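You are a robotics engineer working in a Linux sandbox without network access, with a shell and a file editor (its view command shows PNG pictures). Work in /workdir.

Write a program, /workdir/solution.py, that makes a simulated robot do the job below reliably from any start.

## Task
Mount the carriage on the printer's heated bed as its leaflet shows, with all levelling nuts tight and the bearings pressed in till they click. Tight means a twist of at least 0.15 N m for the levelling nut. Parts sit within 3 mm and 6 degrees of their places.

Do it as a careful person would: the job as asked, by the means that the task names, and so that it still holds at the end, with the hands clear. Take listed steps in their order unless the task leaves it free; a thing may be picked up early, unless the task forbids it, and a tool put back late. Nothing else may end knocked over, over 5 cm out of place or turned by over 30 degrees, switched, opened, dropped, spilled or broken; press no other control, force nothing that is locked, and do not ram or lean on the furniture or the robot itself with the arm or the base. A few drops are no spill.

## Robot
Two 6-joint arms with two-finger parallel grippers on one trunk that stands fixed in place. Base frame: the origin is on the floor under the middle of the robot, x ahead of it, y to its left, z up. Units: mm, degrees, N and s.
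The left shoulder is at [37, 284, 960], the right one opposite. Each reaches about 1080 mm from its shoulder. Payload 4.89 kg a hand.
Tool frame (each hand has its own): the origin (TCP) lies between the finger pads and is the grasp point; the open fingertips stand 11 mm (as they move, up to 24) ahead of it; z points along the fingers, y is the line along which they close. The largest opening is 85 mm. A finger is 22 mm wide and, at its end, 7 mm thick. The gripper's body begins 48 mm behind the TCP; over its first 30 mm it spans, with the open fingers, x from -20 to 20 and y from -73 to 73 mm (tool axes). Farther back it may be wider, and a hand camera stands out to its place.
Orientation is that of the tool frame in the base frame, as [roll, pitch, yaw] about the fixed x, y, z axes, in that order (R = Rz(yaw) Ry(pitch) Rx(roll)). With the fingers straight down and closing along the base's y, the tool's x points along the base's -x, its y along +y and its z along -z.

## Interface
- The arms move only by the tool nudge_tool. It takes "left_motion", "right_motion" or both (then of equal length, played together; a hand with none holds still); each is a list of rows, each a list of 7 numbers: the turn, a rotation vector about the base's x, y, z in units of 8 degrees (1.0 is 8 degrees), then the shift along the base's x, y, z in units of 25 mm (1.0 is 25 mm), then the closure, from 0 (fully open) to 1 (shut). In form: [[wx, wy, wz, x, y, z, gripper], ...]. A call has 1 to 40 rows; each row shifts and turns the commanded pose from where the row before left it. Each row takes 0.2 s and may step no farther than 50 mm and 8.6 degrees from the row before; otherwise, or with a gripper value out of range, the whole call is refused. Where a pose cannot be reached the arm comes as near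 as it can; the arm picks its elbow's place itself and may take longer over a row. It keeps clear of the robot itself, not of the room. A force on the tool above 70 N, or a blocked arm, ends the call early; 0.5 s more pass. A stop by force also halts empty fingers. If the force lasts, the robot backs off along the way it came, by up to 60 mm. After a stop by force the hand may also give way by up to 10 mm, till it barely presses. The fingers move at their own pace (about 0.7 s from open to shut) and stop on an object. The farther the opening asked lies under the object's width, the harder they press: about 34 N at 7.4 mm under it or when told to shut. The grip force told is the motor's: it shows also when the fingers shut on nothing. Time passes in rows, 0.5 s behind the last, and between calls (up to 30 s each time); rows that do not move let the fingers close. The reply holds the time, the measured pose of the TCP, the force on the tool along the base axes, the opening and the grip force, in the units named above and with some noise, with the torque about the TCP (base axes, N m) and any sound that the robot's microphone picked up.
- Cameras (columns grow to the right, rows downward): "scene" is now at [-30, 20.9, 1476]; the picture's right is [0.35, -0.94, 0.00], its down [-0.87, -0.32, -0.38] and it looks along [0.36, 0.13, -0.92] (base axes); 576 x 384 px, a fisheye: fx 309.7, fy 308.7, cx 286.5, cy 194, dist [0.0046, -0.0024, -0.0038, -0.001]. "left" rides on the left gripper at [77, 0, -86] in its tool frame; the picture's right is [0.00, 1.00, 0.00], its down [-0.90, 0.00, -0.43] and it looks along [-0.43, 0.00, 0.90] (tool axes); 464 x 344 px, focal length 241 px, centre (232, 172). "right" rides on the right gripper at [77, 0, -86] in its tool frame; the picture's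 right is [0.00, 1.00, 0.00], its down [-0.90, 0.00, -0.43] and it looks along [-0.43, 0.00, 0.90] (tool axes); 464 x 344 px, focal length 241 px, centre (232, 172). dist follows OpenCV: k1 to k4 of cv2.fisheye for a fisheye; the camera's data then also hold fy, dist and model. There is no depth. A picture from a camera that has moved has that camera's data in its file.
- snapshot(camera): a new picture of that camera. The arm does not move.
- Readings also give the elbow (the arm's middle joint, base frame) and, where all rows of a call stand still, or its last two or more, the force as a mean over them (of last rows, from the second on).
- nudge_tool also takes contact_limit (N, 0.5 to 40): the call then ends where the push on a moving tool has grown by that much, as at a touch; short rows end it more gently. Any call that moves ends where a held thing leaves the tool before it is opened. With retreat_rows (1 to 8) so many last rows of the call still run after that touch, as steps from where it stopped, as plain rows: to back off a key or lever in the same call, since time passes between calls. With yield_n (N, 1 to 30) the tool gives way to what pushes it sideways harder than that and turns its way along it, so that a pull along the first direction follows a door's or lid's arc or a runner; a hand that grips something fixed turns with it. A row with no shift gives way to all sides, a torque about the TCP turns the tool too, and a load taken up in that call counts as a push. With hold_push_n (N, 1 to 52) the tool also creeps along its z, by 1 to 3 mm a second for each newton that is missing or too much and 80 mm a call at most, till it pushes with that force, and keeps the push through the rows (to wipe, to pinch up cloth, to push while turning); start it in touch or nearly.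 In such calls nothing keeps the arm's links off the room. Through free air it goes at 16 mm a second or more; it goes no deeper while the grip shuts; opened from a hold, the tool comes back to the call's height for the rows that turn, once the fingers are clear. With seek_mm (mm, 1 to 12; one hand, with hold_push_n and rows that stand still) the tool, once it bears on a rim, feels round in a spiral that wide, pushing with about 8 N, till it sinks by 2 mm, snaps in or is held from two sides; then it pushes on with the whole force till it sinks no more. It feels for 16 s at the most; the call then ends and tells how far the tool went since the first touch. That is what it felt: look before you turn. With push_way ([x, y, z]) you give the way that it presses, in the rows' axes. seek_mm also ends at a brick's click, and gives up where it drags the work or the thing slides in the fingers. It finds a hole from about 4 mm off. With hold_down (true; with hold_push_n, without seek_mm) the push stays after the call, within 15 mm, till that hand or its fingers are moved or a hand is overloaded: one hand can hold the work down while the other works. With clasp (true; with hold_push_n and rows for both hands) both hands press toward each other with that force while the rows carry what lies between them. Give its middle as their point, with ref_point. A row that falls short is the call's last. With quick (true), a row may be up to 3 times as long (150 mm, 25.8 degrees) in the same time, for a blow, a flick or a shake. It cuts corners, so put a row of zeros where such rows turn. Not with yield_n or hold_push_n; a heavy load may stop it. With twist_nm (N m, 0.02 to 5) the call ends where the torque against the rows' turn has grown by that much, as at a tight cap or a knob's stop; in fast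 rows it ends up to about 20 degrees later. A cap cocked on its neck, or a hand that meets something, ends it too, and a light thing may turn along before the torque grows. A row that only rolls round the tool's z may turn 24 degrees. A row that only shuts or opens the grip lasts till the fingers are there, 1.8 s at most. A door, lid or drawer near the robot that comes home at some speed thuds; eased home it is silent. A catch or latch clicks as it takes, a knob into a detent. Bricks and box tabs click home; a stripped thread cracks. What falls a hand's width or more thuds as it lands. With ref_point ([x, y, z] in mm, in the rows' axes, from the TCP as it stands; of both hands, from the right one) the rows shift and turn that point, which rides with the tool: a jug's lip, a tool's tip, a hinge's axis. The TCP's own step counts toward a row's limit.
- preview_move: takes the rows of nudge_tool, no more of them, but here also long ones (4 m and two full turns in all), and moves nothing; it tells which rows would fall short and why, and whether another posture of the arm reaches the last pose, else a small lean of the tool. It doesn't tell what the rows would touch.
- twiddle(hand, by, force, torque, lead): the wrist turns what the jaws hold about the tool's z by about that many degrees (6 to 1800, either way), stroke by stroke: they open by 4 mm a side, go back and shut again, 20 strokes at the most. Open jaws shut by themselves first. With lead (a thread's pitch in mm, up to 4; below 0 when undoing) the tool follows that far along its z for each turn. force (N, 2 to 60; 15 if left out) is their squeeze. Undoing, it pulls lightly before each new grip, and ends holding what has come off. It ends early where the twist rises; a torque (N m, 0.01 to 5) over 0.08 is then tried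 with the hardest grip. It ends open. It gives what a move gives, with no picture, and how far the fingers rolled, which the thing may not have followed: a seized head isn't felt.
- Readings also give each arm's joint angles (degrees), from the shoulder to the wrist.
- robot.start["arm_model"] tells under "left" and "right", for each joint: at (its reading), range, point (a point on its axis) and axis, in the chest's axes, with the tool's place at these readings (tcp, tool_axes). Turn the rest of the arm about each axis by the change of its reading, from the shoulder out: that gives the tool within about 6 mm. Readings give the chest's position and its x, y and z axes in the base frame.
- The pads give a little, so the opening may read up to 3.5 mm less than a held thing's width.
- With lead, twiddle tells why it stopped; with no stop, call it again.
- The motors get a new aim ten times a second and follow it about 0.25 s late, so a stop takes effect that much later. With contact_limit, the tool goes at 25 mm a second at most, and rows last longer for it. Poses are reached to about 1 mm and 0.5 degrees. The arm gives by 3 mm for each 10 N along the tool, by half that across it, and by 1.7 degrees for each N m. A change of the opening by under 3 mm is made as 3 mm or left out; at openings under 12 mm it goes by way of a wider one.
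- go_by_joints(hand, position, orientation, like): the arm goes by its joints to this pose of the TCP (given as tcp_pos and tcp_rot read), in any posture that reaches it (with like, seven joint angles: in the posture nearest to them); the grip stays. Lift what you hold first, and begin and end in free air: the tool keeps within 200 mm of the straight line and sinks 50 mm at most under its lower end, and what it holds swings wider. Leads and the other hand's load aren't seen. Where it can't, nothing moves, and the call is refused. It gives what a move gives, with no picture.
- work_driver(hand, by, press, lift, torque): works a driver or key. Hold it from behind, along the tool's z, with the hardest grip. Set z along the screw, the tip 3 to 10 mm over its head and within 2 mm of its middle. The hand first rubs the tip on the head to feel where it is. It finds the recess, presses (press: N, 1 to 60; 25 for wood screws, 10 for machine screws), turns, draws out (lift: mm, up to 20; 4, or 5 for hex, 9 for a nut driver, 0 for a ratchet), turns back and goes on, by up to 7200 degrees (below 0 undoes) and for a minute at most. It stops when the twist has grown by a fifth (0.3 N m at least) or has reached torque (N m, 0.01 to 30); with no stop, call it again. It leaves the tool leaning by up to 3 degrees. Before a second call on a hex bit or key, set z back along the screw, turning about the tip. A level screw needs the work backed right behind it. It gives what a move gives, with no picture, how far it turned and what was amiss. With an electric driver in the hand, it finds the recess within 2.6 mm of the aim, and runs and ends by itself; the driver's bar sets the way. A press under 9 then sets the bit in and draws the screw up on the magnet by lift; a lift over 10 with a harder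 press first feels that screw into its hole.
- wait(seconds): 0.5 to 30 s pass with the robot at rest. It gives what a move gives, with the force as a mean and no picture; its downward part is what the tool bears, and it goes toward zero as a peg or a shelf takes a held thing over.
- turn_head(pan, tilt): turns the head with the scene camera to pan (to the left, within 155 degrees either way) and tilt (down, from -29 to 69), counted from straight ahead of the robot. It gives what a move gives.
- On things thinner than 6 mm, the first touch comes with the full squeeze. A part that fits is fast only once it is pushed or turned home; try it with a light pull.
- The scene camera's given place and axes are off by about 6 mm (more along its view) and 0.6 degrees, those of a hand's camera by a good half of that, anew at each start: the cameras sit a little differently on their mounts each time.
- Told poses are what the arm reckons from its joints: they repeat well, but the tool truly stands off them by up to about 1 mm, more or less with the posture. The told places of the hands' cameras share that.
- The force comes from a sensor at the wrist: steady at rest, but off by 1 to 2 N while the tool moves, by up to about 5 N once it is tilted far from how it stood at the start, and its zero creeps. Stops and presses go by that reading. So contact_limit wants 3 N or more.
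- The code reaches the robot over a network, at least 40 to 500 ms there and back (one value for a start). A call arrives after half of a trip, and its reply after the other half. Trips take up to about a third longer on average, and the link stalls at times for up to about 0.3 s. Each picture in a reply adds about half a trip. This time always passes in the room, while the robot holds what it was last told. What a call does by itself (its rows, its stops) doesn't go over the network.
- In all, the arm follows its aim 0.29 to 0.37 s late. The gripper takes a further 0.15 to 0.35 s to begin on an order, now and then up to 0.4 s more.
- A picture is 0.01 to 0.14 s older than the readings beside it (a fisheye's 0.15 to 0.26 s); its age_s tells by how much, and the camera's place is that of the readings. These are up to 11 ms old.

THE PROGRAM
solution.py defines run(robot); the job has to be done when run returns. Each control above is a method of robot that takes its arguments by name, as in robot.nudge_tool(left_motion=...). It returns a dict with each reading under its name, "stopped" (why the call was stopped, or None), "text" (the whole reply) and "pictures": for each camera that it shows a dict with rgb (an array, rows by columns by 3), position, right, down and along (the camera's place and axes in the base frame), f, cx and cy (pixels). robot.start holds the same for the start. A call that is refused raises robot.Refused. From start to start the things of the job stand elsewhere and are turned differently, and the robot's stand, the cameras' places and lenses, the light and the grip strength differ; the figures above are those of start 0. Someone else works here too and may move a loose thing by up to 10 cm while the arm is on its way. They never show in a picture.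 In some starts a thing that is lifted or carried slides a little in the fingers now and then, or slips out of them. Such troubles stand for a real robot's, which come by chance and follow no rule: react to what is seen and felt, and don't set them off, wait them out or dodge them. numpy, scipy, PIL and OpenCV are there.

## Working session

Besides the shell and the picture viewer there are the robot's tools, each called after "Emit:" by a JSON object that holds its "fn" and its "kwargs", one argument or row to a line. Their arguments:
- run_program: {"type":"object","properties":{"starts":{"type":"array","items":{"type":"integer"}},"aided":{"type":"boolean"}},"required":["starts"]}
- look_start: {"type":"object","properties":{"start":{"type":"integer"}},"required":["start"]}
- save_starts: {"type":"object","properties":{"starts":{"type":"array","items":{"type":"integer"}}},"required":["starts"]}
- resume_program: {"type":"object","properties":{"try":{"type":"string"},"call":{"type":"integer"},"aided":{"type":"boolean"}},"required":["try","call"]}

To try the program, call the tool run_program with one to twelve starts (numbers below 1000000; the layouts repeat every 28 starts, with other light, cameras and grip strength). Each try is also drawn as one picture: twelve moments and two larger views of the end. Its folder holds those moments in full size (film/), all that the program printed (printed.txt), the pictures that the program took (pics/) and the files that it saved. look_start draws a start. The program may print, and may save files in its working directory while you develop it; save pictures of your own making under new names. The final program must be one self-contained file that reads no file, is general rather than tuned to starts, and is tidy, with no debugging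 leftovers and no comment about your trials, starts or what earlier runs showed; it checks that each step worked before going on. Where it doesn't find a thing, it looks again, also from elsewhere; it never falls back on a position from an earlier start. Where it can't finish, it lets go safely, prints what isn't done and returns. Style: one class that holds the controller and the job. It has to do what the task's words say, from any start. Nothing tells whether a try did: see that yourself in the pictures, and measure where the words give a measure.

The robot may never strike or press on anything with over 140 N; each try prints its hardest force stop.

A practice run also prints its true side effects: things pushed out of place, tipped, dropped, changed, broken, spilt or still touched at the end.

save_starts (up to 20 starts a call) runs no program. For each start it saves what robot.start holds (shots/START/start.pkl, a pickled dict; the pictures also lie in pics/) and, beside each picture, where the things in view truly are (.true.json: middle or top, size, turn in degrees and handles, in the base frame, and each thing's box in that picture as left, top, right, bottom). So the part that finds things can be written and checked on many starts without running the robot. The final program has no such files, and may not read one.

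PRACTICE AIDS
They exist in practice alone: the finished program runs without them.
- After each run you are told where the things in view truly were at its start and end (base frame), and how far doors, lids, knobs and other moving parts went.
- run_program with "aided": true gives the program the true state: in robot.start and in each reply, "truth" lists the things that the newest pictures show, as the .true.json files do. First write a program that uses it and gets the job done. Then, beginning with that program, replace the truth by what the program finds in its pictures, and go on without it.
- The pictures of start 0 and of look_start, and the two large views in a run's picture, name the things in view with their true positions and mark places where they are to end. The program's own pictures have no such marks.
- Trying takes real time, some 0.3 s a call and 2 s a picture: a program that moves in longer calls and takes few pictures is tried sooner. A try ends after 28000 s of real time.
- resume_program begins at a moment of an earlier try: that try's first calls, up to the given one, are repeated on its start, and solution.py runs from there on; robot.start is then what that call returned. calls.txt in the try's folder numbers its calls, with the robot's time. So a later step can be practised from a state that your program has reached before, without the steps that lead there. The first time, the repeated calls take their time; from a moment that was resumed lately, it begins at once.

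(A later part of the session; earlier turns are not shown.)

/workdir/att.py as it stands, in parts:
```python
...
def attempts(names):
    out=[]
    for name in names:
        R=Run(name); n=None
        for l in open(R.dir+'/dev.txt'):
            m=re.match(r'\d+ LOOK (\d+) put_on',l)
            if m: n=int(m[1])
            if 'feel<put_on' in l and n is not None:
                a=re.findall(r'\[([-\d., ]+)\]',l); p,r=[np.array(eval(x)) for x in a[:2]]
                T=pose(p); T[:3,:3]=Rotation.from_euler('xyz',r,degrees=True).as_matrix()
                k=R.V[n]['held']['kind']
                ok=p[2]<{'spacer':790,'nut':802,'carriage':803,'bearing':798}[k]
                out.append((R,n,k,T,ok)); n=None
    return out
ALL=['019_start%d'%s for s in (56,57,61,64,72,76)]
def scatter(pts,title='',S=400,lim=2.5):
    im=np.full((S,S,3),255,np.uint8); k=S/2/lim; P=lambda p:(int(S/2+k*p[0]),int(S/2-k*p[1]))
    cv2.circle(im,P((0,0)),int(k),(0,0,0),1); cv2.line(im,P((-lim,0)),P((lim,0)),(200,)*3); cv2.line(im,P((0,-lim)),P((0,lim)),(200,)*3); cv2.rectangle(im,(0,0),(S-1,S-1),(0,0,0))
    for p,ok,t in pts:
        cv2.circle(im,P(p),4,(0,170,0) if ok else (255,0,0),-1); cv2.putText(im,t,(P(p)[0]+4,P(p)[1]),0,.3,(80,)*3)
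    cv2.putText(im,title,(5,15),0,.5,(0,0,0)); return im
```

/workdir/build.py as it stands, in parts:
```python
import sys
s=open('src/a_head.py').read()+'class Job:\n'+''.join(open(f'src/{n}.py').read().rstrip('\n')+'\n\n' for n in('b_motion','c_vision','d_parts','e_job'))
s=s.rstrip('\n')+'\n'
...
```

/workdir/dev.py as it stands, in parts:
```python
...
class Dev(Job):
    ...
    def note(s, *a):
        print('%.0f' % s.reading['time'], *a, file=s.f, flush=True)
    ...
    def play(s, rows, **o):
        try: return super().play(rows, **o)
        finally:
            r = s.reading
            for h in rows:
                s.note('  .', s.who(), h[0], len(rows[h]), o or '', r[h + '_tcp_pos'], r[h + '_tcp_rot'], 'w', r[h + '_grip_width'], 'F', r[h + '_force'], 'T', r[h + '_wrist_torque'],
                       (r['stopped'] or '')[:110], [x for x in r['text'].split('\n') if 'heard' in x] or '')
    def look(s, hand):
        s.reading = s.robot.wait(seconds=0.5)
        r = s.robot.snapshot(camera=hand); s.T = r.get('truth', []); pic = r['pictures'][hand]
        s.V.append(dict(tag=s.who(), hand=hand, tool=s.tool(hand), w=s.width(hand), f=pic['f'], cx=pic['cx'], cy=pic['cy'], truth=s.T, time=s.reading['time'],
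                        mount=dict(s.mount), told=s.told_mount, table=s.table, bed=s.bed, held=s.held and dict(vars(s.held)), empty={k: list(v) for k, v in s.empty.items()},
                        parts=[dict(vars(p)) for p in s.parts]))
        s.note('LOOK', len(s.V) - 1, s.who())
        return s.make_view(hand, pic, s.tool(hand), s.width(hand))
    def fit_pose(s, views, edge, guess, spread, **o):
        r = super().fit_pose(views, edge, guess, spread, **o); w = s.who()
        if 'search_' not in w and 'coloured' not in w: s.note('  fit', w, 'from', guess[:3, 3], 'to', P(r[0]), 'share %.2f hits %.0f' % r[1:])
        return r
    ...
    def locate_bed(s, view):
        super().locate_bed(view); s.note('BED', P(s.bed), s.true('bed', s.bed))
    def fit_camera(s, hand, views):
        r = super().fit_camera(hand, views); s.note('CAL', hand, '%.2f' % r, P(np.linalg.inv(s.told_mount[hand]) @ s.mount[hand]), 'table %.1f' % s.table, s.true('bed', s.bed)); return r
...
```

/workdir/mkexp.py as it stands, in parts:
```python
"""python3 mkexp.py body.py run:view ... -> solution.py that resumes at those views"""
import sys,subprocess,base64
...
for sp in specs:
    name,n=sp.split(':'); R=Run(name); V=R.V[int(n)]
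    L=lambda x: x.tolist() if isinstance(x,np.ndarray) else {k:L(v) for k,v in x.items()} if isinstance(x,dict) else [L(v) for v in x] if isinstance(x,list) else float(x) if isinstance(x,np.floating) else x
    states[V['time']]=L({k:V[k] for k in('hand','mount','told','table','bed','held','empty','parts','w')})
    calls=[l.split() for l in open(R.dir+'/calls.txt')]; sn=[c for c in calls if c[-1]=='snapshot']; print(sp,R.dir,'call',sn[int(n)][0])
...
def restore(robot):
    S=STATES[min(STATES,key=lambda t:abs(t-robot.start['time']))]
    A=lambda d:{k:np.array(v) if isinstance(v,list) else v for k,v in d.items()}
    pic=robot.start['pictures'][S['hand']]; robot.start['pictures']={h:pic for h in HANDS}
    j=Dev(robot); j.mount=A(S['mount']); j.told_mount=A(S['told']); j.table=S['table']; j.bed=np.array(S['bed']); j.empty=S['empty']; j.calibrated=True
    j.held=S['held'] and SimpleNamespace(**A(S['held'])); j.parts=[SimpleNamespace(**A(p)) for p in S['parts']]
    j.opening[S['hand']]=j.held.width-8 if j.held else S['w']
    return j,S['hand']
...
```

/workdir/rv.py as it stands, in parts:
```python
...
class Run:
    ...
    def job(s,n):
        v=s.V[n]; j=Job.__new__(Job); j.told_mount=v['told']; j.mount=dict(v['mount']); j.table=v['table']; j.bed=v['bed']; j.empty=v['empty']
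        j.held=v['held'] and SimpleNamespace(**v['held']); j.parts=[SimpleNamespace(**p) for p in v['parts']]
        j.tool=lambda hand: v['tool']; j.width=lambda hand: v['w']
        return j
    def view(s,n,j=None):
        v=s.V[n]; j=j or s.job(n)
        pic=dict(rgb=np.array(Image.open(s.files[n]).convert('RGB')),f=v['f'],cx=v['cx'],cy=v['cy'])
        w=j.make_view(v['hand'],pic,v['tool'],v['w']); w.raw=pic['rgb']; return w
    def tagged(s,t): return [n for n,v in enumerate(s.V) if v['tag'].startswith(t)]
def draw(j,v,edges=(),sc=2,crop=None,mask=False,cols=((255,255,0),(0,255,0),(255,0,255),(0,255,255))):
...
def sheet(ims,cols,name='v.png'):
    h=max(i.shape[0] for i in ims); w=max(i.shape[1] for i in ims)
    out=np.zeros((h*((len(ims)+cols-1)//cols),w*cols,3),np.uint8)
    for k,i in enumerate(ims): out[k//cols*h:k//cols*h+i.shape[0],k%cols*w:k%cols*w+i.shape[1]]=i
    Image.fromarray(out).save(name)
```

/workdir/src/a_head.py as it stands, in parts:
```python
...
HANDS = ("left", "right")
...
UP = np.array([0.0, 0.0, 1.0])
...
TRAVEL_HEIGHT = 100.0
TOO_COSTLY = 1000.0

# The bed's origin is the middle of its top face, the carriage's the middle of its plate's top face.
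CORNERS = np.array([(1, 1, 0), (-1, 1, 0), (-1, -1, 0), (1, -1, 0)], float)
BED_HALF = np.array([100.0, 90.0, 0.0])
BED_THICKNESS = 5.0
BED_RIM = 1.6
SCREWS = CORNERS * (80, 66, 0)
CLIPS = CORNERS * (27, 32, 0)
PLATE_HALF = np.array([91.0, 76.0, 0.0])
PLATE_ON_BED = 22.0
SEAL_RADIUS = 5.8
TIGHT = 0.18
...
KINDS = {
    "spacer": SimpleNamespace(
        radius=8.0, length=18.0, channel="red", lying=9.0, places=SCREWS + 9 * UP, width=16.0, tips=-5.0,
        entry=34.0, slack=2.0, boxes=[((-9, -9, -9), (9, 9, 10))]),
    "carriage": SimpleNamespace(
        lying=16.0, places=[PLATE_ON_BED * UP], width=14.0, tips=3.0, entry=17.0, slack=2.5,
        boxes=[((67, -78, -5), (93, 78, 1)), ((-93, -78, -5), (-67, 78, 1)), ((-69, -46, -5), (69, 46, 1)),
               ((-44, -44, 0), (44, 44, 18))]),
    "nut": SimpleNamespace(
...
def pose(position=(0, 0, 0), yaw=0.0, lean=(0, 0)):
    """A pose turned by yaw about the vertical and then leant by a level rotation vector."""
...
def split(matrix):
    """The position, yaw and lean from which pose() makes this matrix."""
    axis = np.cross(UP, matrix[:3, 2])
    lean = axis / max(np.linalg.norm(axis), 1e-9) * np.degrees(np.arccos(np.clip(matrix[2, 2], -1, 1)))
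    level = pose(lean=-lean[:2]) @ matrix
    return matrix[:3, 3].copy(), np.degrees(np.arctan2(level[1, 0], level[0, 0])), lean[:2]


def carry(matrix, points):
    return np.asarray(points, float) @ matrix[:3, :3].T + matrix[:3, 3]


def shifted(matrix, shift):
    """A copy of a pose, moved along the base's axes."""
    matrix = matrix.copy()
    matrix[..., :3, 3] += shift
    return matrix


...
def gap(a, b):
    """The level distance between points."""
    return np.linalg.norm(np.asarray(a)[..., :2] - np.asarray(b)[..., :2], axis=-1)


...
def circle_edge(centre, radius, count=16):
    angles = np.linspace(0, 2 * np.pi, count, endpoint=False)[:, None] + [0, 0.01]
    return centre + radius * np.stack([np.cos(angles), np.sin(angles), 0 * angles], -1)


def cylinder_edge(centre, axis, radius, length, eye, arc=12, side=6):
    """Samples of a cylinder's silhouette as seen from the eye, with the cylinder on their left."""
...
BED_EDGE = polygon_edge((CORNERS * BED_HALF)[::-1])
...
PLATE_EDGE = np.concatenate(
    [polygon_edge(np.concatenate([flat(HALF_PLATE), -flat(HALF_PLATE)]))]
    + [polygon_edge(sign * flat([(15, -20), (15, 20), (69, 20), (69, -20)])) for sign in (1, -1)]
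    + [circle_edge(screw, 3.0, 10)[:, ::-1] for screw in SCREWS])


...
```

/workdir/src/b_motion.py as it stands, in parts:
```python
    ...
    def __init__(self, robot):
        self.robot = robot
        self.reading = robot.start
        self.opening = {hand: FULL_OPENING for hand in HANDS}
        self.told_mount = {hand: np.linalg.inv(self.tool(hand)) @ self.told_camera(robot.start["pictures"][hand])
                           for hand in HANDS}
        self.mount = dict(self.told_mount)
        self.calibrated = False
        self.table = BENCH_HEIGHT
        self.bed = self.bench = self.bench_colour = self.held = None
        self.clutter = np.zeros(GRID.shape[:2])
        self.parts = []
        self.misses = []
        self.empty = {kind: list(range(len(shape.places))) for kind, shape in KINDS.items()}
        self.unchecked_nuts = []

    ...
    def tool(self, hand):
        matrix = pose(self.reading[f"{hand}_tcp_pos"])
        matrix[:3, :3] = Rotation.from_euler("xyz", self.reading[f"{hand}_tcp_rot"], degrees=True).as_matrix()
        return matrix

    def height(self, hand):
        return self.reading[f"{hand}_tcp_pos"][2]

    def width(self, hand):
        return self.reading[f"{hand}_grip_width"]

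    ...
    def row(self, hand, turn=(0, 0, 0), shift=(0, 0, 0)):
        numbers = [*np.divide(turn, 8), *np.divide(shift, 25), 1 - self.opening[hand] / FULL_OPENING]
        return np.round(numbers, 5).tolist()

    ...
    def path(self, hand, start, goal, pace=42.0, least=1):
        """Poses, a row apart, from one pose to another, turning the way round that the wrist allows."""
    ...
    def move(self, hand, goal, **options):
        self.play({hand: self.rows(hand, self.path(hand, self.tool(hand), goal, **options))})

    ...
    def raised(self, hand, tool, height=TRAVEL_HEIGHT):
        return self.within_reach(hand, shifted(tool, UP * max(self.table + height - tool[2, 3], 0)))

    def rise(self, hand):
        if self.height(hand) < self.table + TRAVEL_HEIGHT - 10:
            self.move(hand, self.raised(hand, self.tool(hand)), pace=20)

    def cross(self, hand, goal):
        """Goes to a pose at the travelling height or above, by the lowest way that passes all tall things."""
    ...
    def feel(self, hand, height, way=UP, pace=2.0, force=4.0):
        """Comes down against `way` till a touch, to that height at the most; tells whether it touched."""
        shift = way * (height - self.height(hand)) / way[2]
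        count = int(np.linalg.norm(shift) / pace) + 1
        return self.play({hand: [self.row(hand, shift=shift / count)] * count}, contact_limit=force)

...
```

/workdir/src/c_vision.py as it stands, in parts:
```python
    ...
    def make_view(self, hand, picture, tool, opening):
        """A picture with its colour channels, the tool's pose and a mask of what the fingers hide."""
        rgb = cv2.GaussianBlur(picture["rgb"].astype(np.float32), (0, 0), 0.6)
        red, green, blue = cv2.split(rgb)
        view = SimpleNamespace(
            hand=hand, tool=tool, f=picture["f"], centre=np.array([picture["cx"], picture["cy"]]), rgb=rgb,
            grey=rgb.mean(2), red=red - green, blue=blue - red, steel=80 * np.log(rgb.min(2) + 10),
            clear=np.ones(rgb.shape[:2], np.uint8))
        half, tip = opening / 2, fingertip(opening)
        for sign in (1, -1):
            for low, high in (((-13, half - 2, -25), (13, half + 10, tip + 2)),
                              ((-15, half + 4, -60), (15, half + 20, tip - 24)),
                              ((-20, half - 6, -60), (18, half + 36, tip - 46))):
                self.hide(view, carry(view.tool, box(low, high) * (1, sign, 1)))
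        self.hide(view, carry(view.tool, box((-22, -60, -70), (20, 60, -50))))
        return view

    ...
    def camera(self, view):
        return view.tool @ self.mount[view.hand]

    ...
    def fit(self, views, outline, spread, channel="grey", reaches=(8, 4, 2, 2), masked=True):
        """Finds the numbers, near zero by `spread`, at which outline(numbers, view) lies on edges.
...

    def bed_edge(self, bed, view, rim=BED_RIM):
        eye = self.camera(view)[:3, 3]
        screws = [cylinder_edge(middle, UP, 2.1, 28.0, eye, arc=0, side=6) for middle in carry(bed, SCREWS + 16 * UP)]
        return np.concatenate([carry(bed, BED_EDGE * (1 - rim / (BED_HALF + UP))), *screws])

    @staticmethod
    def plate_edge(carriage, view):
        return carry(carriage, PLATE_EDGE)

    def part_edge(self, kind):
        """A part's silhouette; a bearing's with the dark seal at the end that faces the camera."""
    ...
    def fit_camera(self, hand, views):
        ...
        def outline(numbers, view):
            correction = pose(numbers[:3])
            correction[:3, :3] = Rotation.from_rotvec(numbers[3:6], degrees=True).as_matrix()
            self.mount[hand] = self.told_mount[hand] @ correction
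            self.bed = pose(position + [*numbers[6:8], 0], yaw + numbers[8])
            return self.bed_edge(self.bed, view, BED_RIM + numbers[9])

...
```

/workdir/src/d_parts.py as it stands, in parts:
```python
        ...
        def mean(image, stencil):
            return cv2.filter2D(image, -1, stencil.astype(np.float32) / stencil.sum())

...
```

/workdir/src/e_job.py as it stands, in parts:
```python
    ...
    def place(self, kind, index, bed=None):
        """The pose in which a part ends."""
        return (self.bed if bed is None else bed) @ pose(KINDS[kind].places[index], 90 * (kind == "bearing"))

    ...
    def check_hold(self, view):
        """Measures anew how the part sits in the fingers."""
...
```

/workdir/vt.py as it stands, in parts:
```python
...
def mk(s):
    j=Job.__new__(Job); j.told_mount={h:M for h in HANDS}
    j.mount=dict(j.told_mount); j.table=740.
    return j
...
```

View /workdir/v.png

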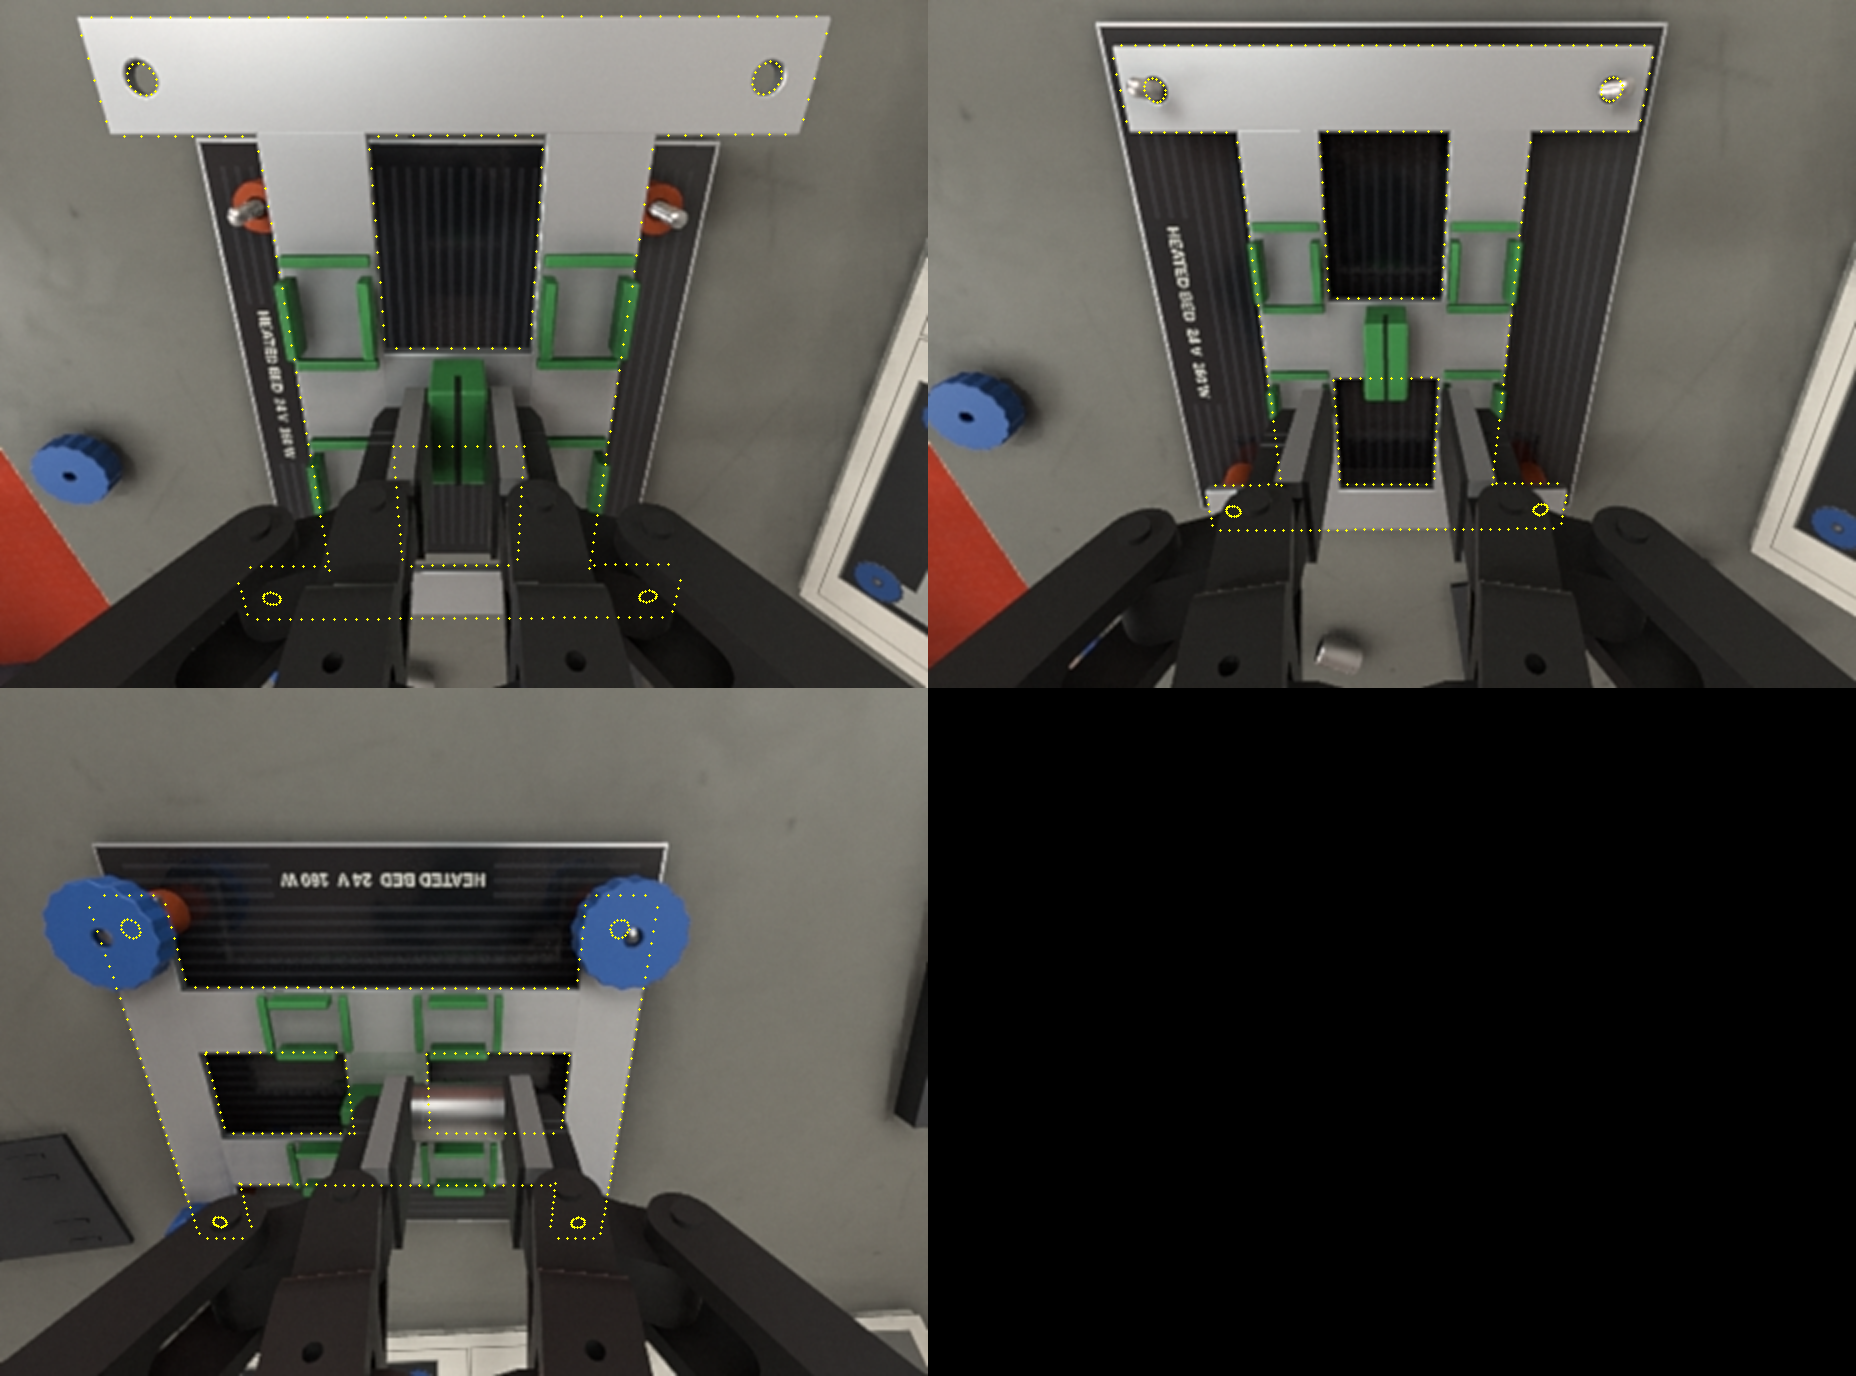

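```bash
cd /workdir && python3 - <<'EOF'
import re
def sub(f,a,b,n=1):
    s=open(f).read(); assert s.count(a)>=1,(f,a); open(f,'w').write(s.replace(a,b) if n==0 else s.replace(a,b,n))
H='src/a_head.py'; V='src/c_vision.py'
sub(H,"BED_RIM = 1.6\n","BED_RIM = 1.2\n")
sub(H,"PLATE_ON_BED = 22.0\n","PLATE_THICKNESS = 4.0\nPLATE_ON_BED = 22.0\n")
sub(H,"TOO_COSTLY = 1000.0\n","TOO_COSTLY = 1000.0\nBLOOM = 0.6  # pixels by which a thin bright line spreads to each side\n")
sub(H,"""for sign in (1, -1)]
    + [circle_edge(screw, 3.0, 10)[:, ::-1] for screw in SCREWS])
""","""for sign in (1, -1)])
PLATE_HOLES = np.concatenate([circle_edge(screw, 3.4, 12)[:, ::-1] for screw in SCREWS])
""")
sub(H,"""        boxes=[((67, -78, -5), (93, 78, 1)), ((-93, -78, -5), (-67, 78, 1)), ((-69, -46, -5), (69, 46, 1)),
               ((-44, -44, 0), (44, 44, 18))]),""","""        boxes=[((67, -78, -5), (93, 78, 1)), ((-93, -78, -5), (-67, 78, 1)), ((-69, 18, -5), (69, 46, 1)),
               ((-69, -46, -5), (69, -18, 1)), ((-44, -44, 0), (44, 44, 18))]),""")
sub(V,'centre=np.array([picture["cx"], picture["cy"]]), rgb=rgb,','centre=np.array([picture["cx"], picture["cy"]]) - 0.5, rgb=rgb,')
sub(V,'''    def bed_edge(self, bed, view, rim=BED_RIM):
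        eye = self.camera(view)[:3, 3]
        screws = [cylinder_edge(middle, UP, 2.1, 28.0, eye, arc=0, side=6) for middle in carry(bed, SCREWS + 16 * UP)]
        return np.concatenate([carry(bed, BED_EDGE * (1 - rim / (BED_HALF + UP))), *screws])

    @staticmethod
    def plate_edge(carriage, view):
        return carry(carriage, PLATE_EDGE)
''','''    def bed_edge(self, bed, view):
        """The edge of the bed's dark face inside its bright rim, and the sides of its screws."""
        eye = carry(np.linalg.inv(bed), self.camera(view)[:3, 3])
        rim = self.rim[view.hand] + BLOOM * np.linalg.norm(BED_EDGE - eye, axis=2, keepdims=True) / view.f
        screws = [cylinder_edge(screw + 18 * UP, UP, 2.5, 28.0, eye, arc=0) for screw in SCREWS]
        return carry(bed, np.concatenate([BED_EDGE * (1 - rim / (BED_HALF + UP)), *screws]))

    def plate_edge(self, carriage, view):
        """The silhouette of the carriage's plate: the lower edge of each wall that faces the camera."""
        eye = carry(np.linalg.inv(carriage), self.camera(view)[:3, 3])
        facing = np.cross(PLATE_EDGE[:, 1] - PLATE_EDGE[:, 0], eye - PLATE_EDGE[:, 0])[:, None, 2:] < 0
        return carry(carriage, np.concatenate([PLATE_EDGE - PLATE_THICKNESS * facing * UP, PLATE_HOLES]))
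''')
sub(V,"            return self.bed_edge(self.bed, view, BED_RIM + numbers[9])","            self.rim[hand] = BED_RIM + numbers[9]\n            return self.bed_edge(self.bed, view)")
sub('src/b_motion.py',"        self.calibrated = False\n","        self.rim = dict.fromkeys(HANDS, BED_RIM)\n        self.calibrated = False\n")
sub('dev.py',"mount=dict(s.mount),","mount=dict(s.mount), rim=dict(s.rim),")
sub('rv.py',"j.table=v['table'];","j.rim=dict(v.get('rim',dict.fromkeys(HANDS,BED_RIM))); j.table=v['table'];")
sub('vt.py',"j.table=740.","j.table=740.; j.rim=dict.fromkeys(HANDS,BED_RIM)")
sub('mkexp.py',"j.table=S['table'];","j.rim=S['rim']; j.table=S['table'];")
sub('mkexp.py',"V=R.V[int(n)]\n","R.recal(); V=R.V[int(n)]\n")
sub('mkexp.py',"('hand','mount',","('hand','rim','mount',")
sub('rv.py',"    def tagged(","""    def recal(s):
        if 'rim' in s.V[0]: return
        j=s.job(12)
        for h in HANDS:
            ns=[n for n in s.tagged('calib') if s.V[n]['hand']==h]
            j.bed=s.V[ns[-1]+1]['bed'].copy(); j.fit_camera(h,[s.view(n,j) for n in ns])
        for V in s.V: V['mount']=dict(j.mount); V['rim']=dict(j.rim)
    def tagged(""")
sub('att.py',"R=Run(name); n=None","R=Run(name); R.recal(); n=None")
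EOF
cat > t16.py <<'EOF'
from att import *
A=[a for a in attempts(ALL) if a[2] in('spacer','nut')]
def held_edge(j,kind,squash,use):
    sh=KINDS[kind]
    def edge(numbers,view,e):
        part=e@pose((numbers[0],numbers[1],0)); eye=j.camera(view)[:3,3]
        o=cylinder_edge(part[:3,3],part[:3,2],sh.radius+numbers[2],sh.length,eye)
        hole=carry(part,circle_edge(UP*sh.length/2,2.7+numbers[3],24)[:,::-1])
        return np.concatenate([o,hole] if use==0 else [hole] if use==1 else [o[:12],o[18:30],hole])
    return edge
rows=[]
for R,n,kind,T,ok in A:
    j=R.job(n); v=R.view(n); h=j.held; e=v.tool@h.grip
    j.locate_bed(v); bed0=j.bed
    def miss(grip,bed):
        b=carry(T@grip,(0,0,-9)); S=carry(bed,SCREWS); s=S[gap(S,b).argmin()]
        return ((b-s)*(1,1,0))@T[:3,:2]
    r=[miss(h.grip,bed0)]; o=[]
    for use in (0,1):
        ed=held_edge(j,kind,1,use)
        num,sh,hits=j.fit([v],lambda x,w:ed(x,w,e),(3,3,.5,.5),channel=KINDS[kind].channel,reaches=(5,3,2,2),masked=False)
        grip=h.grip@pose((num[0],num[1],0)); r.append(miss(grip,bed0)); o+=[(grip-h.grip)[:2,3],'%.2f'%sh]
    rows.append((kind,ok,r,R.dir[-2:]+v.hand[0]))
    if len(sys.argv)>1: print(R.dir[-2:],v.hand[0],n,kind[0],int(ok),*o)
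for c in range(3):
    d=np.array([np.hypot(*r[c]) for k,ok,r,t in rows]); ok=np.array([r[1] for r in rows]); print(c,'ok',np.sort(d[ok])[-8:],'fail',np.sort(d[~ok])[:10], 'sep',max(((d<t)==ok).mean() for t in np.arange(.5,1.5,.02)))
sheet([scatter([(r[c],ok,t) for kind,ok,r,t in rows if kind==k],k+str(c)) for k in('spacer','nut') for c in range(3)],3)
EOF
python3 t16.py
```

```text
0 ok [0.83 0.84 0.85 0.87 0.94 0.98 1.18 1.32] fail [0.58 0.61 0.74 0.86 0.87 0.88 0.91 0.93 0.98 1.05] sep 0.8235294117647058
1 ok [0.85 0.86 0.88 0.96 0.99 1.35 1.4  1.77] fail [0.23 0.28 0.59 0.72 0.78 0.78 0.78 0.86 0.88 0.91] sep 0.7450980392156863
2 ok [0.79 0.79 0.82 0.9  0.99 1.05 1.16 1.49] fail [0.22 0.37 0.39 0.56 0.68 0.68 0.68 0.7  0.71 0.77] sep 0.7058823529411765
```

View /workdir/v.png

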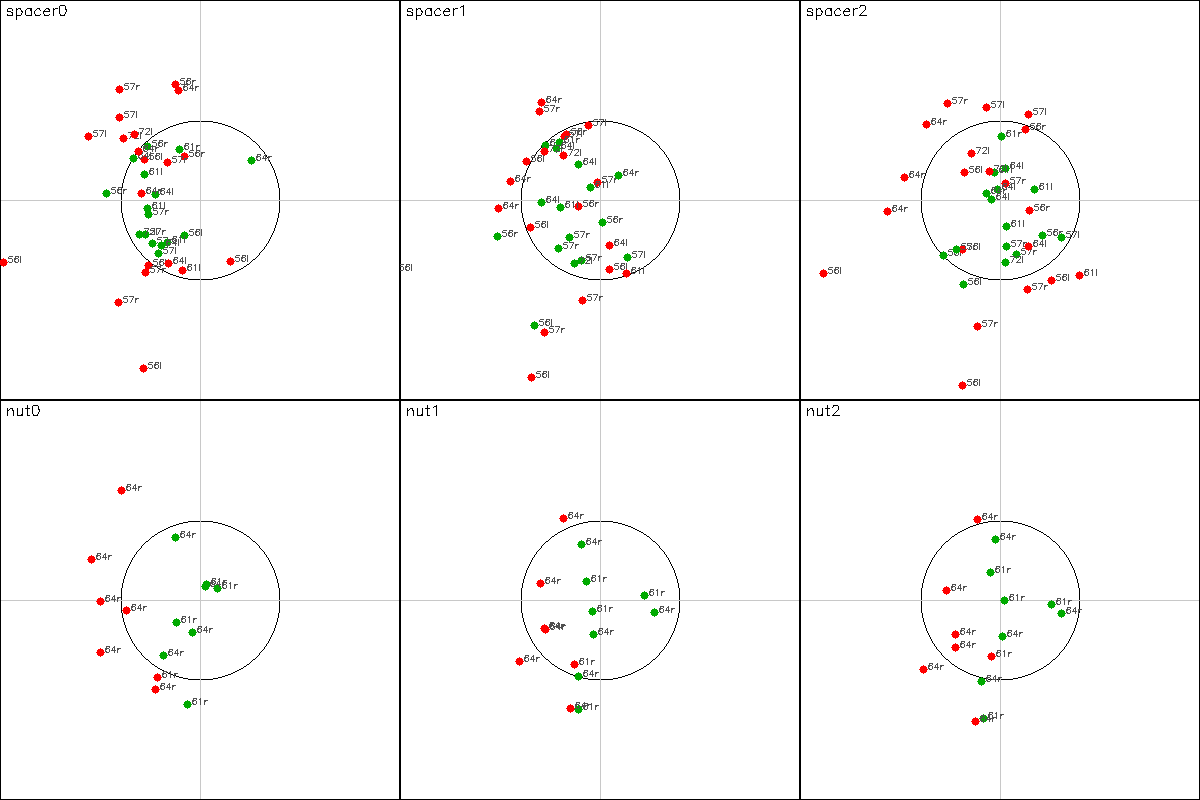

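```bash
cd /workdir && cat > x3.py <<'EOF'
def body(j,hand):
    kind=j.held.kind; shape=KINDS[kind]; top=j.tool(hand); rng=np.random.default_rng(2)
    index=0 if kind=='carriage' else gap(carry(j.bed,SCREWS),top[:3,3]).argmin()
    turn=pose(yaw=split(np.linalg.inv(j.bed)@top@j.held.grip)[1]); 
    if kind=='carriage': turn=pose(yaw=180*round(split(turn)[1]/180))
    last=None
    for k in range(8):
        goal=j.place(kind,index)@turn@np.linalg.inv(j.held.grip)
        j.rise(hand); j.move(hand,j.raised(hand,goal@pose((55*(kind=='carriage'),0,0)))); v=j.look(hand); b=j.bed; j.locate_bed(v)
        if kind=='carriage': j.check_hold(v)
        print('bed moved',(j.bed-b)[:2,3],'%.1f'%(split(j.bed)[1]-split(b)[1]),'w',j.width(hand),end=' | ')
        a=rng.uniform(0,7); r=[0,1.3,1.6,2,2.5,2.5,3,0][k]+(.7*(kind=='carriage')*(0<k<7)); off=r*np.array([np.cos(a),np.sin(a)])
        goal=j.place(kind,index)@turn@np.linalg.inv(j.held.grip)@pose((*off,0))
        hover=shifted(goal,UP*(shape.entry+4)); errs=[]
        for i in range(4):
            p=j.path(hand,j.tool(hand),shifted(hover,6*UP),20); q=j.path(hand,p[-1],hover,3)
            j.play({hand:j.rows(hand,np.concatenate([p,q[1:]]))}); errs.append(gap(j.tool(hand)[:3,3],hover[:3,3]))
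            j.note('ERR',(j.tool(hand)-hover)[:3,3].round(2).tolist())
        j.feel(hand,goal[2,3]-2); z1=j.height(hand)-goal[2,3]; t=j.reading['time']
        j.note('END',(j.tool(hand)-hover)[:3,3].round(2).tolist())
        if z1>shape.slack: j.play({hand:[j.row(hand)]*5},hold_push_n=8,seek_mm=4)
        print('off',off,np.array(errs),'z %.1f -> %.1f in %.0fs'%(z1,j.height(hand)-goal[2,3],j.reading['time']-t),(j.tool(hand)-goal)[:2,3],j.reading[hand+'_force'],(j.reading['stopped'] or '')[28:70])
EOF
python3 mkexp.py x3.py 019_start64:23 019_start64:38 019_start64:34
```

```text
019_start64:23 runs/019_start64 call 113
019_start64:38 runs/019_start64 call 207
019_start64:34 runs/019_start64 call 186
```

Emit:
{"fn": "resume_program", "kwargs": {
  "try": "019_start64",
  "call": 113
}}

```text
start 64: the program ran to its end; ended at 367 s after 76 calls; force stops 0; side effects: hb spacer2 is still touched; picture: runs/023_start64/film.png
truly, at the start (base frame, mm): heated bed middle [640.0, -67.0, 759.0], turned -45.0 degrees; bed carriage middle [493.0, 83.0, 763.0], turned 40.0 degrees; levelling nut middle [550.0, -194.0, 747.0], turned 61.0 degrees; linear bearing middle [767.0, -2.0, 747.0], turned -85.0 degrees; levelling nut middle [712.0, -272.0, 747.0], turned 164.0 degrees; linear bearing middle [623.0, -235.0, 747.0], turned -125.0 degrees; levelling nut middle [727.0, -352.0, 747.0], turned 73.0 degrees; linear bearing middle [649.0, -290.0, 747.0], turned -72.0 degrees; levelling nut middle [940.0, -129.0, 747.0], turned 116.0 degrees; linear bearing middle [494.0, -116.0, 747.0], turned -27.0 degrees; printer bed leaflet middle [793.0, 182.0, 873.0], turned -52.0 degrees; red lead middle [846.0, -450.0, 742.0]; blue lead middle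 [910.0, -387.0, 742.0]; red plug middle [912.0, -549.0, 746.0], turned -135.0 degrees; red plug middle [944.0, -516.0, 746.0], turned -135.0 degrees; bearing rack middle [824.0, -173.0, 743.0], turned -45.0 degrees
truly, at the end (base frame, mm): heated bed middle [648.0, -64.0, 759.0], turned -44.0 degrees; bed carriage middle [493.0, 83.0, 763.0], turned 40.0 degrees; silicone spacer middle [658.0, -167.0, 754.0], turned 130.0 degrees; silicone spacer middle [751.0, -72.0, 754.0], turned 59.0 degrees; silicone spacer middle [351.0, 104.0, 749.0], turned 90.0 degrees; levelling nut middle [550.0, -194.0, 747.0], turned 61.0 degrees; linear bearing middle [767.0, -2.0, 747.0], turned -85.0 degrees; levelling nut middle [712.0, -272.0, 747.0], turned 164.0 degrees; linear bearing middle [623.0, -235.0, 747.0], turned -125.0 degrees; levelling nut middle [940.0, -129.0, 747.0], turned 116.0 degrees; bearing rack middle [824.0, -173.0, 743.0], turned -45.0 degrees; printer bed leaflet middle [793.0, 182.0, 873.0], turned -52.0 degrees; carriage rest middle [493.0, 83.0, 746.0], turned 40.0 degrees
bed moved [-0.  -0.3] 0.1 w 13.6 | off [-0.  0.] [0.1 0.2 0.6 0.3] z -0.4 -> -0.4 in 0s [0.2 0.4] [0.1, -0.6, 1.0] d): the force on the tool changed by as mu
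bed moved [ 0.  -0.1] 0.0 w 14.8 | off [-0.6  1.1] [0.7 0.3 0.5 0.5] z 26.2 -> -0.9 in 20s [0.2 0.6] [1.4, -1.2, 7.0] 
bed moved [-1.1  0.1] -0.3 w 14.8 | off [ 1.3 -0.9] [1.1 0.6 0.7 0.9] z -1.0 -> -1.0 in 0s [-0.6 -0.1] [0.5, -0.4, 0.7] d): the force on the tool changed by as mu
bed moved [0.2 0.3] -0.0 w 14.8 | off [1.6 1.2] [0.3 0.  0.3 0.2] z 31.1 -> -0.9 in 5s [0.  0.4] [0.0, -0.8, 0.9] ): it sank and bears again, or is held fro
bed moved [ 0.3 -0.5] -0.2 w 14.8 | off [-1.2 -2.2] [0.4 0.5 0.4 1. ] z 31.7 -> -0.9 in 6s [ 0.4 -0.8] [0.3, -0.2, 1.1] ): it sank and bears again, or is held fro
bed moved [-0.7  0.8] 0.3 w 14.8 | off [ 0.9 -2.3] [0.7 1.2 1.  0.5] z 33.0 -> -1.2 in 6s [-0.6 -1.4] [0.2, -0.8, 1.3] ): it sank and bears again, or is held fro
bed moved [0.  0.1] 0.1 w 14.8 | off [0.8 2.9] [0.4 0.2 0.7 0.7] z 33.0 -> 24.7 in 15s [ 1.2 -8.3] [0.6, -0.3, 1.0] ): it sank and bears again, or is held fro
bed moved [8.8 3. ] 1.0 w 14.8 | off [0. 0.] [0.1 0.1 0.3 0.1] z -1.0 -> -1.0 in 0s [ 0.2 -0. ] [0.0, -0.1, 0.2] d): the force on the tool changed by as mu
```

Emit:
{"fn": "resume_program", "kwargs": {
  "try": "019_start64",
  "call": 186
}}

```text
start 64: the program ran to its end; ended at 491 s after 77 calls; force stops 0; side effects: hb carriage is still touched; picture: runs/024_start64/film.png
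truly, at the start (base frame, mm): heated bed middle [640.0, -67.0, 759.0], turned -45.0 degrees; bed carriage middle [493.0, 83.0, 763.0], turned 40.0 degrees; levelling nut middle [550.0, -194.0, 747.0], turned 61.0 degrees; linear bearing middle [767.0, -2.0, 747.0], turned -85.0 degrees; levelling nut middle [712.0, -272.0, 747.0], turned 164.0 degrees; linear bearing middle [623.0, -235.0, 747.0], turned -125.0 degrees; levelling nut middle [727.0, -352.0, 747.0], turned 73.0 degrees; linear bearing middle [649.0, -290.0, 747.0], turned -72.0 degrees; levelling nut middle [940.0, -129.0, 747.0], turned 116.0 degrees; linear bearing middle [494.0, -116.0, 747.0], turned -27.0 degrees; printer bed leaflet middle [793.0, 182.0, 873.0], turned -52.0 degrees; red lead middle [846.0, -450.0, 742.0]; blue lead middle [910.0, -387.0, 742.0]; red plug middle [912.0, -549.0, 746.0], turned -135.0 degrees; red plug middle [944.0, -516.0, 746.0], turned -135.0 degrees; bearing rack middle [824.0, -173.0, 743.0], turned -45.0 degrees
truly, at the end (base frame, mm): heated bed middle [635.0, -64.0, 759.0], turned -46.0 degrees; bed carriage middle [636.0, -64.0, 774.0], turned -47.0 degrees; silicone spacer middle [628.0, 40.0, 754.0], turned 55.0 degrees; levelling nut middle [550.0, -194.0, 747.0], turned 61.0 degrees; linear bearing middle [767.0, -2.0, 747.0], turned -85.0 degrees; levelling nut middle [712.0, -272.0, 747.0], turned 164.0 degrees; levelling nut middle [727.0, -352.0, 747.0], turned 73.0 degrees; levelling nut middle [940.0, -129.0, 747.0], turned 116.0 degrees; linear bearing middle [494.0, -116.0, 747.0], turned -27.0 degrees; carriage rest middle [493.0, 83.0, 746.0], turned 40.0 degrees; bearing rack middle [824.0, -173.0, 743.0], turned -45.0 degrees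; printer bed leaflet middle [793.0, 182.0, 873.0], turned -52.0 degrees
bed moved [-0.6  0.3] -0.0 w 13.9 | off [-0.  0.] [0.3 0.3 0.7 0.8] z 0.2 -> 0.2 in 0s [-0.2  0.6] [0.0, -0.1, 0.4] d): the force on the tool changed by as mu
bed moved [-0.1  0. ] 0.0 w 13.9 | off [-1.   1.7] [0.4 0.5 0.9 0.4] z 15.8 -> -3.2 in 19s [0.2 0.1] [-1.6, 1.3, 5.8] 
bed moved [1.  1.3] -0.6 w 13.9 | off [ 1.9 -1.3] [0.8 0.6 0.2 0.1] z 15.1 -> 0.1 in 19s [ 0.1 -0.2] [0.5, -0.2, 6.9] 
bed moved [-2.4  1.1] -0.2 w 13.9 | off [2.2 1.6] [0.2 0.6 0.8 0.7] z 16.2 -> 0.2 in 5s [-0.3 -1.5] [0.3, -0.3, 0.0] ): it sank and bears again, or is held fro
bed moved [-1.3  1.1] -0.1 w 13.9 | off [-1.6 -2.8] [0.4 0.3 0.4 0.1] z 16.6 -> 0.6 in 6s [0.1 2. ] [0.1, -0.5, 1.2] ): it sank and bears again, or is held fro
bed moved [-0.3 -0.6] -0.2 w 13.9 | off [ 1.2 -3. ] [0.5 0.3 0.3 0.6] z 16.3 -> 0.4 in 4s [1.2 0.9] [0.4, -0.7, 0.6] ): it sank and bears again, or is held fro
bed moved [-0.5 -0.4] -0.1 w 13.9 | off [0.9 3.6] [0.2 0.5 0.4 0.1] z 16.8 -> 0.3 in 7s [-1.6 -1.8] [0.7, -0.4, -0.1] ): it sank and bears again, or is held fro
bed moved [0.1 0.8] -0.2 w 13.9 | off [0. 0.] [0.7 0.7 0.3 0.4] z 1.0 -> 1.0 in 0s [0.4 0.2] [-0.5, -0.2, 0.1] d): the force on the tool changed by as mu
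```

Emit:
{"fn": "resume_program", "kwargs": {
  "try": "019_start64",
  "call": 207
}}

```text
start 64: the program ran to its end; ended at 517 s after 77 calls; force stops 0; side effects: hb nut1 is still touched; picture: runs/025_start64/film.png
truly, at the start (base frame, mm): heated bed middle [640.0, -67.0, 759.0], turned -45.0 degrees; bed carriage middle [493.0, 83.0, 763.0], turned 40.0 degrees; levelling nut middle [550.0, -194.0, 747.0], turned 61.0 degrees; linear bearing middle [767.0, -2.0, 747.0], turned -85.0 degrees; levelling nut middle [712.0, -272.0, 747.0], turned 164.0 degrees; linear bearing middle [623.0, -235.0, 747.0], turned -125.0 degrees; levelling nut middle [727.0, -352.0, 747.0], turned 73.0 degrees; linear bearing middle [649.0, -290.0, 747.0], turned -72.0 degrees; levelling nut middle [940.0, -129.0, 747.0], turned 116.0 degrees; linear bearing middle [494.0, -116.0, 747.0], turned -27.0 degrees; printer bed leaflet middle [793.0, 182.0, 873.0], turned -52.0 degrees; red lead middle [846.0, -450.0, 742.0]; blue lead middle [910.0, -387.0, 742.0]; red plug middle [912.0, -549.0, 746.0], turned -135.0 degrees; red plug middle [944.0, -516.0, 746.0], turned -135.0 degrees; bearing rack middle [824.0, -173.0, 743.0], turned -45.0 degrees
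truly, at the end (base frame, mm): heated bed middle [621.0, -70.0, 759.0], turned -46.0 degrees; bed carriage middle [622.0, -70.0, 774.0], turned -47.0 degrees; silicone spacer middle [725.0, -82.0, 754.0], turned 55.0 degrees; silicone spacer middle [519.0, -58.0, 754.0], turned -140.0 degrees; silicone spacer middle [613.0, 33.0, 754.0], turned 54.0 degrees; levelling nut middle [518.0, -58.0, 779.0], turned 15.0 degrees; linear bearing middle [767.0, -2.0, 747.0], turned -85.0 degrees; linear bearing middle [623.0, -235.0, 747.0], turned -125.0 degrees; levelling nut middle [940.0, -129.0, 747.0], turned 116.0 degrees; linear bearing middle [494.0, -116.0, 747.0], turned -27.0 degrees; carriage rest middle [493.0, 83.0, 746.0], turned 40.0 degrees; bearing rack middle [824.0, -173.0, 743.0], turned -45.0 degrees; printer bed leaflet middle [793.0, 182.0, 873.0], turned -52.0 degrees
bed moved [-0.   0.2] 0.0 w 32.8 | off [-0.  0.] [0.1 0.2 0.5 0.4] z 4.7 -> 4.7 in 0s [ 0.  -0.5] [0.4, 0.0, 1.1] ): the force on the tool changed by as muc
bed moved [-2.2 -0.2] 0.1 w 32.8 | off [-0.6  1.1] [0.3 0.1 0.4 0.1] z 10.3 -> 4.2 in 18s [-0.5 -0.6] [-1.8, -1.5, 8.3] 
bed moved [-1.9 -0.8] -0.9 w 32.8 | off [ 1.3 -0.9] [0.2 0.8 0.3 0.1] z 9.8 -> 3.8 in 18s [0.8 0.1] [3.4, -3.2, 7.5] 
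bed moved [-4.  -0.8] -0.4 w 32.8 | off [1.6 1.2] [0.7 0.1 0.1 0.4] z 10.3 -> 3.9 in 3s [0.1 0.1] [0.7, -0.5, 0.8] ): it sank and bears again, or is held fro
bed moved [-2.9  0.6] -0.3 w 32.8 | off [-1.2 -2.2] [0.4 0.6 0.7 0.7] z 10.3 -> 4.0 in 5s [-1.8  0.2] [0.4, 0.2, 0.9] ): it sank and bears again, or is held fro
bed moved [-2.2 -1.3] 0.6 w 32.8 | off [ 0.9 -2.3] [0.9 0.7 0.3 0.3] z 11.1 -> 3.8 in 6s [-0.3  2.7] [0.5, -0.4, 0.9] ): it sank and bears again, or is held fro
bed moved [-3.2 -0. ] -0.0 w 32.8 | off [0.8 2.9] [0.5 1.  0.7 0.4] z 11.4 -> 3.8 in 5s [-0.3 -2. ] [0.3, -0.6, 0.9] ): it sank and bears again, or is held fro
bed moved [-1.5  0.2] -0.4 w 32.8 | off [0. 0.] [0.8 0.1 0.3 0.3] z 4.1 -> 4.1 in 0s [-0.1 -0.4] [0.4, -0.5, -0.1] ): the force on the tool changed by as muc
```

```bash
cd /workdir && python3 - <<'EOF'
import numpy as np,re
E=[];N=[]
for r in('023','024','025'):
    L=open(f'runs/{r}_start64/dev.txt').read()
    E+=[eval(x) for x in re.findall(r'ERR (.*)',L)]; N+=[eval(x) for x in re.findall(r'END (.*)',L)]
E=np.array(E).reshape(-1,4,3)[...,:2]; N=np.array(N)[:,:2]
np.set_printoptions(precision=2,suppress=True)
print('rms',np.sqrt((E**2).mean((0,2))),'mean',E.mean(0).tolist())
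print('lag1',[(E[:,k]*E[:,k+1]).mean()/(E[:,k]**2).mean() for k in range(3)])
print('end rms',np.sqrt((N**2).mean()),'end-last',np.sqrt(((N-E[:,3])**2).mean()),'reg',(N*E[:,3]).mean()/(E[:,3]**2).mean())
EOF
```

```text
rms [0.38 0.38 0.38 0.35] mean [[0.08916666666666669, 0.12708333333333333], [-0.18583333333333332, 0.022916666666666658], [0.1891666666666667, -0.17708333333333337], [-0.03583333333333333, 0.05625]]
lag1 [np.float64(-0.32572003160238455), np.float64(-0.5419387979746093), np.float64(-0.5812144349204063)]
end rms 0.5066947634753426 end-last 0.32048140871715686 reg 1.1255605381165923
```

```bash
cd /workdir && cat > t25.py <<'EOF'
from att import *
for name in ALL:
    R=Run(name); last=None; out=[]
    for n in R.tagged('put_on'):
        j=R.job(n); h=j.held
        if h.kind not in('spacer','nut') or (last is not None and np.allclose(last,h.grip)): continue
        last=h.grip; v=R.view(n); v.centre=v.centre+.5; e=v.tool@h.grip
        s,sh,hits=j.fit_pose([v],j.part_edge(h.kind),e,(10,10,0,0,0,0),channel=KINDS[h.kind].channel,reaches=(6,3,2),masked=False)
        d=(s-e)[:3,3]@v.tool[:3,:2]; out.append('%s%s %.1f,%.1f(%.2f)'%(v.hand[0],h.kind[0],*d,sh))
    print(name[-2:],' '.join(out))
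EOF
python3 t25.py; awk '$1>=275 && $1<=312' runs/019_start57/dev.txt | grep "INSP\|THINGS\|TAKE\|set_fing" | cut -c1-200
```

```text
56 rs -1.6,-1.9(0.26) rs -0.7,-1.3(0.27) ls -1.3,-1.5(0.42) rs -0.6,-1.1(0.56) ls -0.7,0.9(0.25)
57 rs -1.2,-0.5(0.32) ls 0.3,-1.3(0.42) rs -0.5,0.5(0.38) rs -0.2,-1.1(0.44)
61 ls -0.5,0.3(0.42) ls -0.1,1.2(0.39) rs -1.1,0.4(0.24) ls -0.9,0.1(0.31) rn -0.3,-0.4(0.69) rn -0.4,0.2(0.75) rn -2.8,0.0(0.61) rn -1.0,0.1(0.50) rn -0.5,0.1(0.63)
64 ls -0.0,0.6(0.46) ls -0.0,0.7(0.44) rs -0.9,-1.5(0.38) ls -0.4,0.4(0.32) rn -0.3,-0.4(0.83) rn -0.4,-0.0(0.65) rn -1.4,-0.6(0.55) rn -0.9,-0.2(0.56) rn -0.6,-0.1(0.62)
72 ls -0.1,-1.1(0.32) rs 0.8,-1.2(0.40) rs 0.7,-1.3(0.35) rs 1.1,-1.0(0.47)
76 rs -0.2,1.4(0.27) rs -1.5,1.3(0.22) rs -0.7,1.5(0.31)
280 INSPECTED spacer [939.3 -22.9 748.7] y0.0 l[0. 0.] TRUE d[ 0.3 -0.9] z[740.0, 758.0] y-166.0 t0
289   . set_fingers<take<move_aside r 2  [936.9, -23.6, 770.4] [-180.0, 15.4, -179.7] w 7.3 F [0.1, 0.0, -0.7] T [0.01, 0.0, 0.01]  
290   . set_fingers<release<let_go r 2  [936.9, -23.6, 770.4] [-180.0, 15.4, -179.7] w 15.1 F [0.2, -0.1, -0.8] T [0.03, 0.01, 0.02]  
312 THINGS bed [743.1 -27.9 744.7] y89.4 l[0. 0.] c[851 265] s[860 -69] n[ 727 -234] n[ 714 -298] n[ 647 -186] n[ 962 -281] b[ 634 -268] b[ 790 -210] b[934  44] b[942 -88] b[1192 -278]?180
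312 TAKE Rs [859.7 -69.5 748.7] y0.0 l[0. 0.] cost 2
```

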